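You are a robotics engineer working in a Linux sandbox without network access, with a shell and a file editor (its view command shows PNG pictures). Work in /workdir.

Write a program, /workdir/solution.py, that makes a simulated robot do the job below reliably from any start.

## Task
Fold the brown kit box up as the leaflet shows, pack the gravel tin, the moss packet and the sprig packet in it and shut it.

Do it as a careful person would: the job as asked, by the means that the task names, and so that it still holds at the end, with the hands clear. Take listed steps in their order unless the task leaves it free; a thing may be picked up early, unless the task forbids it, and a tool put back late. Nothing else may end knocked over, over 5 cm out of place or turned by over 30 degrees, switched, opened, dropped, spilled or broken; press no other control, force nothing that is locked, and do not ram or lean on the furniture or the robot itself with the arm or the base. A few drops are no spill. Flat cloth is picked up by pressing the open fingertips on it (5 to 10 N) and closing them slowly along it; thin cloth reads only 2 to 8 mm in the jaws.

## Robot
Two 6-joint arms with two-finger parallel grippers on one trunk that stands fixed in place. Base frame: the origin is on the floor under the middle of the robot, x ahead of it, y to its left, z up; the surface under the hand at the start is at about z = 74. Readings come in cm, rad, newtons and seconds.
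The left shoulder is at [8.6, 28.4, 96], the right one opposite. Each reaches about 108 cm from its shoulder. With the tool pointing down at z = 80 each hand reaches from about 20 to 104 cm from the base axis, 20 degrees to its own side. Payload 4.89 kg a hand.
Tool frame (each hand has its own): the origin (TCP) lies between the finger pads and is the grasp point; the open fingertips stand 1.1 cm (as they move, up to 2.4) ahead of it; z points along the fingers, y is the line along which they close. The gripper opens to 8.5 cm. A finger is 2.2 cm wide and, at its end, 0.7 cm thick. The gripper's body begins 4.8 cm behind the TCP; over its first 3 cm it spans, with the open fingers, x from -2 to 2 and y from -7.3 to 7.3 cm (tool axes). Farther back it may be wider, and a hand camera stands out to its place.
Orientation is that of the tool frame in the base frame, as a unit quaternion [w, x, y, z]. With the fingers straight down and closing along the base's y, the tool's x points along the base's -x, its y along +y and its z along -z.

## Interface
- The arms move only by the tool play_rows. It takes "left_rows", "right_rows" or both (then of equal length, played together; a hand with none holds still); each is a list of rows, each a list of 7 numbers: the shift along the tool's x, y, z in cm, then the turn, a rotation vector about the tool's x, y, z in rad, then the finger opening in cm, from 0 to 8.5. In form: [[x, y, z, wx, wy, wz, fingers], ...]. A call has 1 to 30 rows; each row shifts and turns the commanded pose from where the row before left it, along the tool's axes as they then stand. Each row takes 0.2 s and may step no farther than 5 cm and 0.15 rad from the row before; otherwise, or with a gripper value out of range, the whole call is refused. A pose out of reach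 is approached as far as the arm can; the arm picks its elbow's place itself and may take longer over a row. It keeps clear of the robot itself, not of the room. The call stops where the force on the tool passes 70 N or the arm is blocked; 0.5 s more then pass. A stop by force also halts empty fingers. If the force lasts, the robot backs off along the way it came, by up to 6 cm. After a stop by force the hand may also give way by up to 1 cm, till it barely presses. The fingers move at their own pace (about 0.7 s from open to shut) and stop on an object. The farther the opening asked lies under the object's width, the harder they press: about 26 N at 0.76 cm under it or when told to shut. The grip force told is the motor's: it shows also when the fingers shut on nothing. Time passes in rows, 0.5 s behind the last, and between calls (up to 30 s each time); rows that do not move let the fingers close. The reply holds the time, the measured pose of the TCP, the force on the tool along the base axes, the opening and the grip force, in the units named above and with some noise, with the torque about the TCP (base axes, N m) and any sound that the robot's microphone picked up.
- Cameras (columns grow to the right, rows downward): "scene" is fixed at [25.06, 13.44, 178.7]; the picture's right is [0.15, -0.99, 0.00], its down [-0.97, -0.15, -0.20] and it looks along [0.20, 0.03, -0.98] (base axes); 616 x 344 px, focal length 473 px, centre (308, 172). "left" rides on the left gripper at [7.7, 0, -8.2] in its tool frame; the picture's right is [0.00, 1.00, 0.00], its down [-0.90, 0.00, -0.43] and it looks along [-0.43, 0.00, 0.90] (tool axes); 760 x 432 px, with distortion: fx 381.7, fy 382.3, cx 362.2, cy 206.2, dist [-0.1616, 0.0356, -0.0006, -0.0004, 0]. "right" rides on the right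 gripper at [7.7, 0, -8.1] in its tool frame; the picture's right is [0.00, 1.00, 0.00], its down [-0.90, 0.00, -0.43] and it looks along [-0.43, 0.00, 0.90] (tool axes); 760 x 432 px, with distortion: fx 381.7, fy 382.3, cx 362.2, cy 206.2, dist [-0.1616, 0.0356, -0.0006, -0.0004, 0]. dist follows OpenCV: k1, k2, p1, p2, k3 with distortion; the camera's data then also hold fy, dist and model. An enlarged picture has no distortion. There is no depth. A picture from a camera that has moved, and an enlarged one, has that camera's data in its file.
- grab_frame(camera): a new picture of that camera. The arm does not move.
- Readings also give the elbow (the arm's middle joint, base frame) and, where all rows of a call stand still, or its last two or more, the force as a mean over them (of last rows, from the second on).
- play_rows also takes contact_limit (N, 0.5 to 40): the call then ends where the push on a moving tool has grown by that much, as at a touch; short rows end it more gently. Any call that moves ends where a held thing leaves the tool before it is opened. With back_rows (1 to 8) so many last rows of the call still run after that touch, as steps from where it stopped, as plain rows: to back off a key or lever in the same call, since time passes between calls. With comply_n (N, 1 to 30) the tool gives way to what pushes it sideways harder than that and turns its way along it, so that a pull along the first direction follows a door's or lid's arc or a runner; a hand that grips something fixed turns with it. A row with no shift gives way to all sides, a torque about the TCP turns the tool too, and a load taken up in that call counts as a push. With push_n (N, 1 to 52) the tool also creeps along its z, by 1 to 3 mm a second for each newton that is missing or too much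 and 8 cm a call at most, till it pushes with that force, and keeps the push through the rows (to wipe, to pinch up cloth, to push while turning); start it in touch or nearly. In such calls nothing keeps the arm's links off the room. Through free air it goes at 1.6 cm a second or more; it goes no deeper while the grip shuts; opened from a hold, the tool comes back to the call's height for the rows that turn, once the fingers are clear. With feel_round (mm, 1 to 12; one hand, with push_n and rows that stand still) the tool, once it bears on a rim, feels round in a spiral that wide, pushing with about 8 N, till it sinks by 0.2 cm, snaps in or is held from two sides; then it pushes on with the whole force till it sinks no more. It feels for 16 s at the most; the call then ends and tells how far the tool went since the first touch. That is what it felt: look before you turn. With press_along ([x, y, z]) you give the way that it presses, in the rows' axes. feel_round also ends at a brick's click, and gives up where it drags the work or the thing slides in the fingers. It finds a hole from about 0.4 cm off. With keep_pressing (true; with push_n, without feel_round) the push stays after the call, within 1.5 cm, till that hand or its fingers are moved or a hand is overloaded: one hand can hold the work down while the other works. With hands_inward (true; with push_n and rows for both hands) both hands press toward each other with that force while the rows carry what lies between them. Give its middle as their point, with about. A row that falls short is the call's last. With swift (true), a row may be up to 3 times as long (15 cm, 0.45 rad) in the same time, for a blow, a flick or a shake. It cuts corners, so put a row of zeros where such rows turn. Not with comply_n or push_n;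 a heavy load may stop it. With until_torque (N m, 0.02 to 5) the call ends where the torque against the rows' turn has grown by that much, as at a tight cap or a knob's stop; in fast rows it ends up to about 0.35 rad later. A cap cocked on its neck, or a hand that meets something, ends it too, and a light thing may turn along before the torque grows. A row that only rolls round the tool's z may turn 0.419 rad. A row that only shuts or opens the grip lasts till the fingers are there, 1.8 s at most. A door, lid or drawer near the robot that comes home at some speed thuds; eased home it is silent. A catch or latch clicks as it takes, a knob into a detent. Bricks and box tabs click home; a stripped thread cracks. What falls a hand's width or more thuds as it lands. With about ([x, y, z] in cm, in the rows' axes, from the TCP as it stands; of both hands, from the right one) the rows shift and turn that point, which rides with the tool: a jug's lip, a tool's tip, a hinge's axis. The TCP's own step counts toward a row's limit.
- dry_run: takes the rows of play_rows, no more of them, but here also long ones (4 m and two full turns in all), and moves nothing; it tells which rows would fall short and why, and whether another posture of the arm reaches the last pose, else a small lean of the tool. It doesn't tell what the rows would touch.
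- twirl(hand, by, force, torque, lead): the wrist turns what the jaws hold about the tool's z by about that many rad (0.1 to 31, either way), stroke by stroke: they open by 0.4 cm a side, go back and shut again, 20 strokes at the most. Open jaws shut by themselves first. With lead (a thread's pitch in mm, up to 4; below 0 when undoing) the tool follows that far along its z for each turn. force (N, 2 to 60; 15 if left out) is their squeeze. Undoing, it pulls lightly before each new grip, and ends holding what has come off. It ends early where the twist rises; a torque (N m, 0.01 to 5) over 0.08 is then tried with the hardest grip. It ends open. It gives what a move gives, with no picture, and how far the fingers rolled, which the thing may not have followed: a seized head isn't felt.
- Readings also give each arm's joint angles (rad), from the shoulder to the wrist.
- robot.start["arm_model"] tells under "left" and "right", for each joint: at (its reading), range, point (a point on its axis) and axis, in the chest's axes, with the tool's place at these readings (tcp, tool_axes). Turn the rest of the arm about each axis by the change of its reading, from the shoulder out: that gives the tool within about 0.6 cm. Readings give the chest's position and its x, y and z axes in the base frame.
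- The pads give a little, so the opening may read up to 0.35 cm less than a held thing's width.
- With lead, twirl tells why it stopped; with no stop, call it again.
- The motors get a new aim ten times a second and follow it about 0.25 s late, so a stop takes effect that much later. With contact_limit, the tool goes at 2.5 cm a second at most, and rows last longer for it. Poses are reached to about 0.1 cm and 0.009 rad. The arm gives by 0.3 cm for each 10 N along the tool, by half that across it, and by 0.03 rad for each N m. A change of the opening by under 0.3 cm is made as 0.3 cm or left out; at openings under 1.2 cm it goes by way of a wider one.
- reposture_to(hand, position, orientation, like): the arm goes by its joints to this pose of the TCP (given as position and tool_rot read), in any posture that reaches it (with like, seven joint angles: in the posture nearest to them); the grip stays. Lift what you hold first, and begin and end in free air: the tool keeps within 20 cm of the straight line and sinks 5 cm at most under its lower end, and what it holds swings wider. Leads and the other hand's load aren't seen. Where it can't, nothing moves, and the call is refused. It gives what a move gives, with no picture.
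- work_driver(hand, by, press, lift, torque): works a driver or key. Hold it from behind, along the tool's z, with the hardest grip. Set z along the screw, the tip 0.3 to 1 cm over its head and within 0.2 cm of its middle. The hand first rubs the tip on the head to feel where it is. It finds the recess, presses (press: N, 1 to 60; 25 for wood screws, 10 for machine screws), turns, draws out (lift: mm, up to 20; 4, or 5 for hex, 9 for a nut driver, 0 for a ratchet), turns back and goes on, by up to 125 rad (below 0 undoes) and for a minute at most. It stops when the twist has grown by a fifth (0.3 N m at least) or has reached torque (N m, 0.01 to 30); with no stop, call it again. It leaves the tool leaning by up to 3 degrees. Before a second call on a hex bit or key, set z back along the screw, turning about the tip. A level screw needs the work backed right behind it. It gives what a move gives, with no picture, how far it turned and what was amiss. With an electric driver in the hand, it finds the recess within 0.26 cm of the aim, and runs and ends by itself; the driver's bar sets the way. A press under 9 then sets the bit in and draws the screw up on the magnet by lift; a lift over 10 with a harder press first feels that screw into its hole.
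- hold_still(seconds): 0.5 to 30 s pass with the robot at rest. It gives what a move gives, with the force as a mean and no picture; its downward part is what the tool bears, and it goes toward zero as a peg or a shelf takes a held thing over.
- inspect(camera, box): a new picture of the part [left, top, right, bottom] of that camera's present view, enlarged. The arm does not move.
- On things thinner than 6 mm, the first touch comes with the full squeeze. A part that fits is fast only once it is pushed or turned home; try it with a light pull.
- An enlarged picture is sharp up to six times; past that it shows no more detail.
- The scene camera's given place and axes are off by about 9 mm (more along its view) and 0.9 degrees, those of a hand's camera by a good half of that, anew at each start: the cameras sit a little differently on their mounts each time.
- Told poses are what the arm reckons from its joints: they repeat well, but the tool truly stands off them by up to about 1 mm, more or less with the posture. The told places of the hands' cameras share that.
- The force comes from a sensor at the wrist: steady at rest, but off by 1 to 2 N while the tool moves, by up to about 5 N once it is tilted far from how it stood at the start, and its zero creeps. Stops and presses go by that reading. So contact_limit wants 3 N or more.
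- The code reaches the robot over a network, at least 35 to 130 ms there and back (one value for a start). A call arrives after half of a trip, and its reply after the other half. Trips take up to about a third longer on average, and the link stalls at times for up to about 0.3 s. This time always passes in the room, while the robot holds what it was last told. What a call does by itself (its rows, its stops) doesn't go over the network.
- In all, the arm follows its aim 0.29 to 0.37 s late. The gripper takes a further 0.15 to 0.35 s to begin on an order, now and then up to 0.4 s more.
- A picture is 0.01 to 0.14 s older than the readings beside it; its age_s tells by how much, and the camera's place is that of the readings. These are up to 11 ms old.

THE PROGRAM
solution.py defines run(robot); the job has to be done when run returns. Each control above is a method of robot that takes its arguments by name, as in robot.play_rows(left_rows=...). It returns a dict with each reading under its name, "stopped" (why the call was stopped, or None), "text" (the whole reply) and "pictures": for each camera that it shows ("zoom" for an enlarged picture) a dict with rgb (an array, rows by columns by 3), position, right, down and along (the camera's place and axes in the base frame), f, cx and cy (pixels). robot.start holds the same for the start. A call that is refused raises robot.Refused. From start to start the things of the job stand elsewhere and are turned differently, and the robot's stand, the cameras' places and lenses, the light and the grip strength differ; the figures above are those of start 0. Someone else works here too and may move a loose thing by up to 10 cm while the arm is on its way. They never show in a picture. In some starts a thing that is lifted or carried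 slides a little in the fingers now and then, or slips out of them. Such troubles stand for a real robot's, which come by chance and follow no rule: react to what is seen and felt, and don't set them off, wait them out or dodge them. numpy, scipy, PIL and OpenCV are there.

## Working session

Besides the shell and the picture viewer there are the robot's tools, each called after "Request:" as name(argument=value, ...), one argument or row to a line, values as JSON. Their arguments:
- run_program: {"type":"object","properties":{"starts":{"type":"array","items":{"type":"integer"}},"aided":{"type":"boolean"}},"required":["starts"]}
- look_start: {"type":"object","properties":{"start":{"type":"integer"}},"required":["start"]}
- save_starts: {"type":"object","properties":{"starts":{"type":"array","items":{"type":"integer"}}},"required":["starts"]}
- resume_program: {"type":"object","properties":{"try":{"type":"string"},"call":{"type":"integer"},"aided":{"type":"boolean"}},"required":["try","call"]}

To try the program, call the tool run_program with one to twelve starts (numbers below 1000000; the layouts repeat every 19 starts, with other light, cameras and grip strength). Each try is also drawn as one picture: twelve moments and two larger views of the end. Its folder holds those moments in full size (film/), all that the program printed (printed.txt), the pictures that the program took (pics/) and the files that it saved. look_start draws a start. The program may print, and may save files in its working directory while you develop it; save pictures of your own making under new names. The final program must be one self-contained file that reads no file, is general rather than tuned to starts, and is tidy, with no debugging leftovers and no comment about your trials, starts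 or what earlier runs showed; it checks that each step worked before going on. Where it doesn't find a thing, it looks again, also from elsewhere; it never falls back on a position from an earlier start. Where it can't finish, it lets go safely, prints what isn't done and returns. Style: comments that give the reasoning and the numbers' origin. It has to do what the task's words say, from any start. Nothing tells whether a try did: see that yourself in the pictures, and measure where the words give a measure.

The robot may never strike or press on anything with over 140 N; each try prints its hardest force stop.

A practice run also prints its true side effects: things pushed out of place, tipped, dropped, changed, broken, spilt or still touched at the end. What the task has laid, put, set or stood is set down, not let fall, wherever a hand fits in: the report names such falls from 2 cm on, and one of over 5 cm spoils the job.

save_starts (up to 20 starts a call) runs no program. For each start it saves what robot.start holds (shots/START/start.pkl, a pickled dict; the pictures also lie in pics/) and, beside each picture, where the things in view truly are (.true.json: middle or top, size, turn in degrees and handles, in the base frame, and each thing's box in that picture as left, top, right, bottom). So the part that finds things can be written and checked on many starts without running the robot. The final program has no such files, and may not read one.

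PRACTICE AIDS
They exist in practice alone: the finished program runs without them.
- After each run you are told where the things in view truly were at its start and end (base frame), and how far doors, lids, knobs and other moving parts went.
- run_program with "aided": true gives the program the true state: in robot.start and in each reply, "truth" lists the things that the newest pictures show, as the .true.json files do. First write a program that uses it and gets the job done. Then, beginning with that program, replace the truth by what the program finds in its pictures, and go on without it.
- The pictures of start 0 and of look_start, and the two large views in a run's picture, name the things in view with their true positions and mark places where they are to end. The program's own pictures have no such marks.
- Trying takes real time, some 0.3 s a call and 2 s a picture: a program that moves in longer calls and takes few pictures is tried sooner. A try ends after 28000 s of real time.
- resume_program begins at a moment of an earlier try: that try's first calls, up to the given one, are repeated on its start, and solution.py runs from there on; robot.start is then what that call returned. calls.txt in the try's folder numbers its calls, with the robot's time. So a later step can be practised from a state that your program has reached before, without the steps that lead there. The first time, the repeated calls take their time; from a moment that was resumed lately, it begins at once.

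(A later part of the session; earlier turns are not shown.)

View /workdir/pics/m108.png

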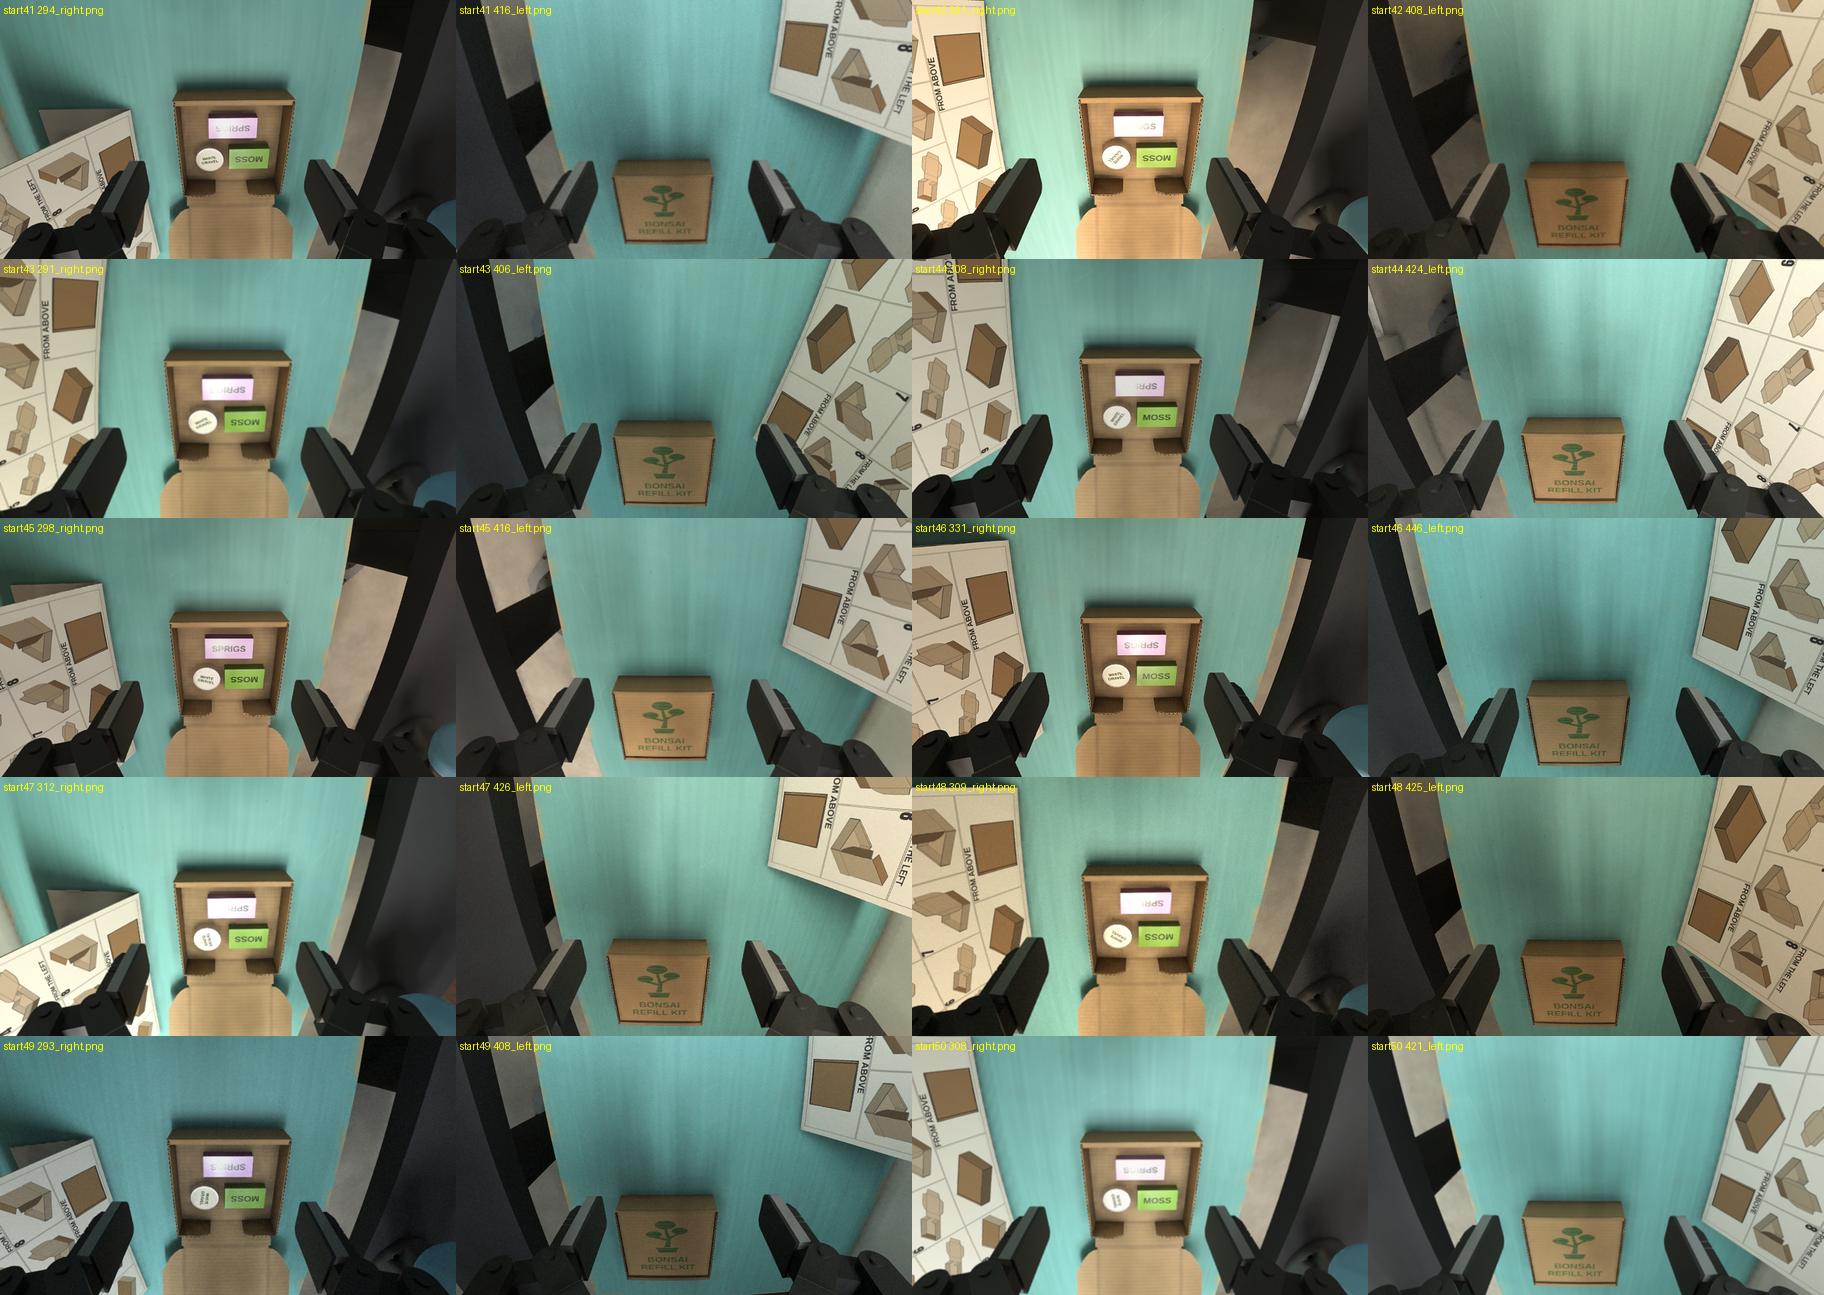

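```bash
cd /workdir && python3 - <<'E'
from PIL import Image,ImageDraw
fs=['runs/108_start46/pics/'+n+'.png' for n in('249_right','252_right','263_right','266_right','270_right','273_right')]+['runs/108_start47/pics/'+n+'.png' for n in('229_right','233_right','244_right','248_right','252_right','255_right')]
w,h=570,324
W=Image.new('RGB',(w*3,h*4))
for k,f in enumerate(fs):
    i=Image.open(f).convert('RGB').resize((w,h)); ImageDraw.Draw(i).text((4,4),f[5:],fill=(255,255,0)); W.paste(i,((k%3)*w,(k//3)*h))
W.save('pics/miss.png')
E
sed -n 248,275p runs/108_start46/calls.txt | cut -c1-200; echo; sed -n 229,256p runs/108_start47/calls.txt | cut -c1-200; cmp solution.py runs/108_start50/solution.py && echo same
```

```text
248 497.3 s hold_still
249 497.4 s grab_frame
250 497.5 s grab_frame
251 501.0 s play_rows
252 502.1 s hold_still
253 502.2 s grab_frame
254 505.6 s play_rows
255 506.6 s hold_still
256 510.4 s play_rows
257 512.8 s play_rows
258 514.0 s play_rows
259 519.1 s play_rows
260 521.5 s play_rows
261 523.0 s play_rows
262 524.4 s play_rows
263 526.0 s play_rows
264 527.1 s hold_still
265 527.2 s grab_frame
266 530.6 s play_rows
267 531.7 s hold_still
268 531.8 s grab_frame
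269 532.0 s grab_frame
270 535.5 s play_rows
271 536.6 s hold_still
272 536.7 s grab_frame
273 539.4 s play_rows
274 540.5 s hold_still
275 544.2 s play_rows

229 453.0 s grab_frame
230 456.4 s play_rows
231 457.4 s hold_still
232 457.5 s grab_frame
233 457.7 s grab_frame
234 461.2 s play_rows
235 462.3 s hold_still
236 462.4 s grab_frame
237 464.8 s play_rows
238 465.9 s hold_still
239 469.6 s play_rows
240 471.3 s play_rows
241 472.4 s play_rows
242 476.5 s play_rows
243 478.8 s play_rows
244 480.3 s play_rows
245 481.6 s play_rows
246 483.2 s play_rows
247 484.3 s hold_still
248 484.4 s grab_frame
249 487.8 s play_rows
250 488.9 s hold_still
251 488.9 s grab_frame
252 489.1 s grab_frame
253 492.6 s play_rows
254 493.7 s hold_still
255 493.8 s grab_frame
256 496.9 s play_rows
same
```

View /workdir/pics/miss.png

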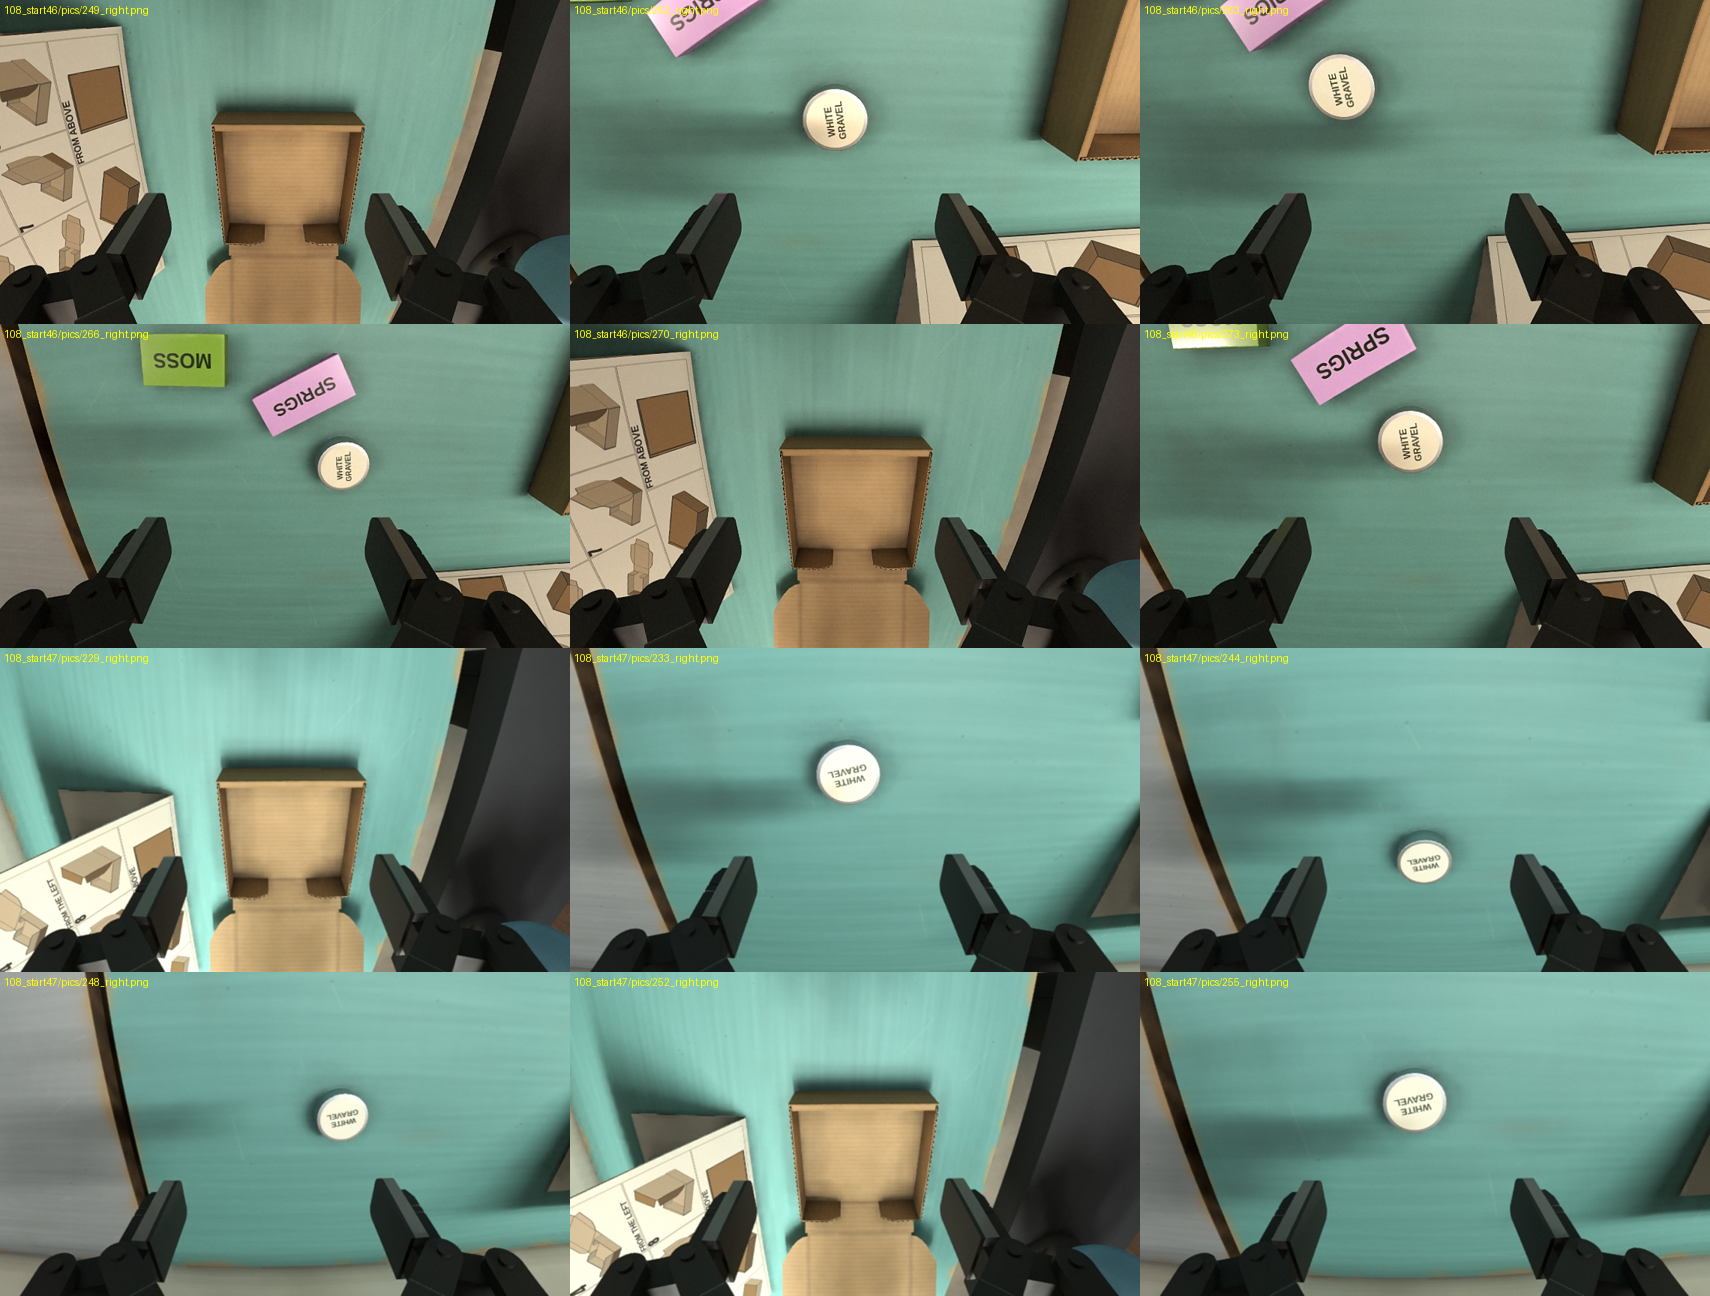

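```bash
cd /workdir && grep -n -i -E "truth|open\(|\.save|pickle|debug|trial|start [0-9]|earlier run|aided|TODO|print\(" solution.py; sed -n 1,110p solution.py
```

```text
1389:                    print(f"Trying again: {trouble}")
1570:                    print(f"Trouble in {step.__name__}: {trouble}")
1573:                print("Not done:", ", ".join(left.__name__ for left in steps[index:]))
1575:        print("The box is folded, packed and shut.")
"""Fold the brown kit box as the leaflet shows, pack the three things in it and shut it.

The hands' cameras find the blank by fitting a jointed model of it to its outline. The blank is
slid to where both arms reach round it; then one hand holds it while the other folds. Card springs
back, so each crease is bent well past its final angle and looked at afterward.

Lengths are cm, forces N and angles degrees unless a name says otherwise.

The box frame has its origin on the table under the middle of the box's floor, y toward the
lid and z up. Once the blank is squared up, x points away from the robot and y to its left.
"""

import re
from collections import namedtuple
from contextlib import suppress
from functools import partial

import cv2
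import numpy as np
from scipy.optimize import least_squares
from scipy.spatial.transform import Rotation

X, Y, Z = np.eye(3)
HANDS = ("left", "right")


class Trouble(Exception):
    """A move or a step did not go as planned."""


# ---------------------------------------------------------------- geometry

Pose = namedtuple("Pose", "position rotation opening")


def vec(*values):
    return np.array(values, float)


def cos(degrees):
    return np.cos(np.radians(degrees))


def sin(degrees):
    return np.sin(np.radians(degrees))


def turn(axis, degrees):
    return Rotation.from_rotvec(np.radians(degrees) * np.asarray(axis, float)).as_matrix()


def tool(camera, lean_x=0.0, lean_y=0.0):
    """Fingers down, the camera on the side `camera`, the wrist leaning toward +x and +y.

    The camera is never put on the +x side, where the wrist joint runs out of travel.
    """
    upright = np.column_stack([camera, np.cross(-Z, camera), -Z])
    return turn(vec(-lean_y, lean_x, 0), 1) @ upright


def tip_ahead(opening):
    """How far the fingertips stand ahead of the TCP: 1.1 cm open, 2.35 cm shut.

    Each finger swings on a 5.7 cm link, so its tip follows an arc between the two.
    """
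    return 1.09 + 0.92 * (np.sqrt(5.705**2 - (opening / 2 - 0.5) ** 2) - 4.3)


class Frame:
    """A level frame on the table top."""

    def __init__(self, x, y, yaw, table_z):
        self.x, self.y, self.yaw, self.table_z = x, y, yaw, table_z
        self.origin = vec(x, y, table_z)
        self.rotation = turn(Z, yaw)

    def to_base(self, points):
        return np.asarray(points, float) @ self.rotation.T + self.origin

    def from_base(self, points):
        return (np.asarray(points, float) - self.origin) @ self.rotation

    def tip(self, point, rotation, opening, finger=0):
        """The pose that puts the fingertips at `point`.

        With finger = +1 or -1 it is the inner edge of the finger on that side of the tool's y.
        """
        rotation = self.rotation @ rotation
        reach = vec(0, finger * opening / 2, tip_ahead(opening))
        return Pose(self.to_base(point) - rotation @ reach, rotation, opening)

    def gap(self, other):
        """How far the frames differ at the worst, 20 cm from the middle (the box's size)."""
        return (np.hypot(self.x - other.x, self.y - other.y)
                + 20 * abs(np.radians(self.yaw - other.yaw)))


# ---------------------------------------------------------------- arms

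def too_close(hand, pose):
    """The level shift that the wrist lacks to be clear of its own arm's base; mostly none.

    By the arm's model the wrist lies 24.2 cm behind the TCP and the first joint's axis stands at
    (6, 42). The robot keeps the two 28.5 cm apart; 30 leaves a margin.
    """
    wrist = pose.position - 24.2 * pose.rotation[:, 2]
    outward = (wrist - vec(6, 42 if hand == "left" else -42, 0)) * (1, 1, 0)
    radius = np.linalg.norm(outward)
    return max(0, 30 - radius) * outward / radius
```

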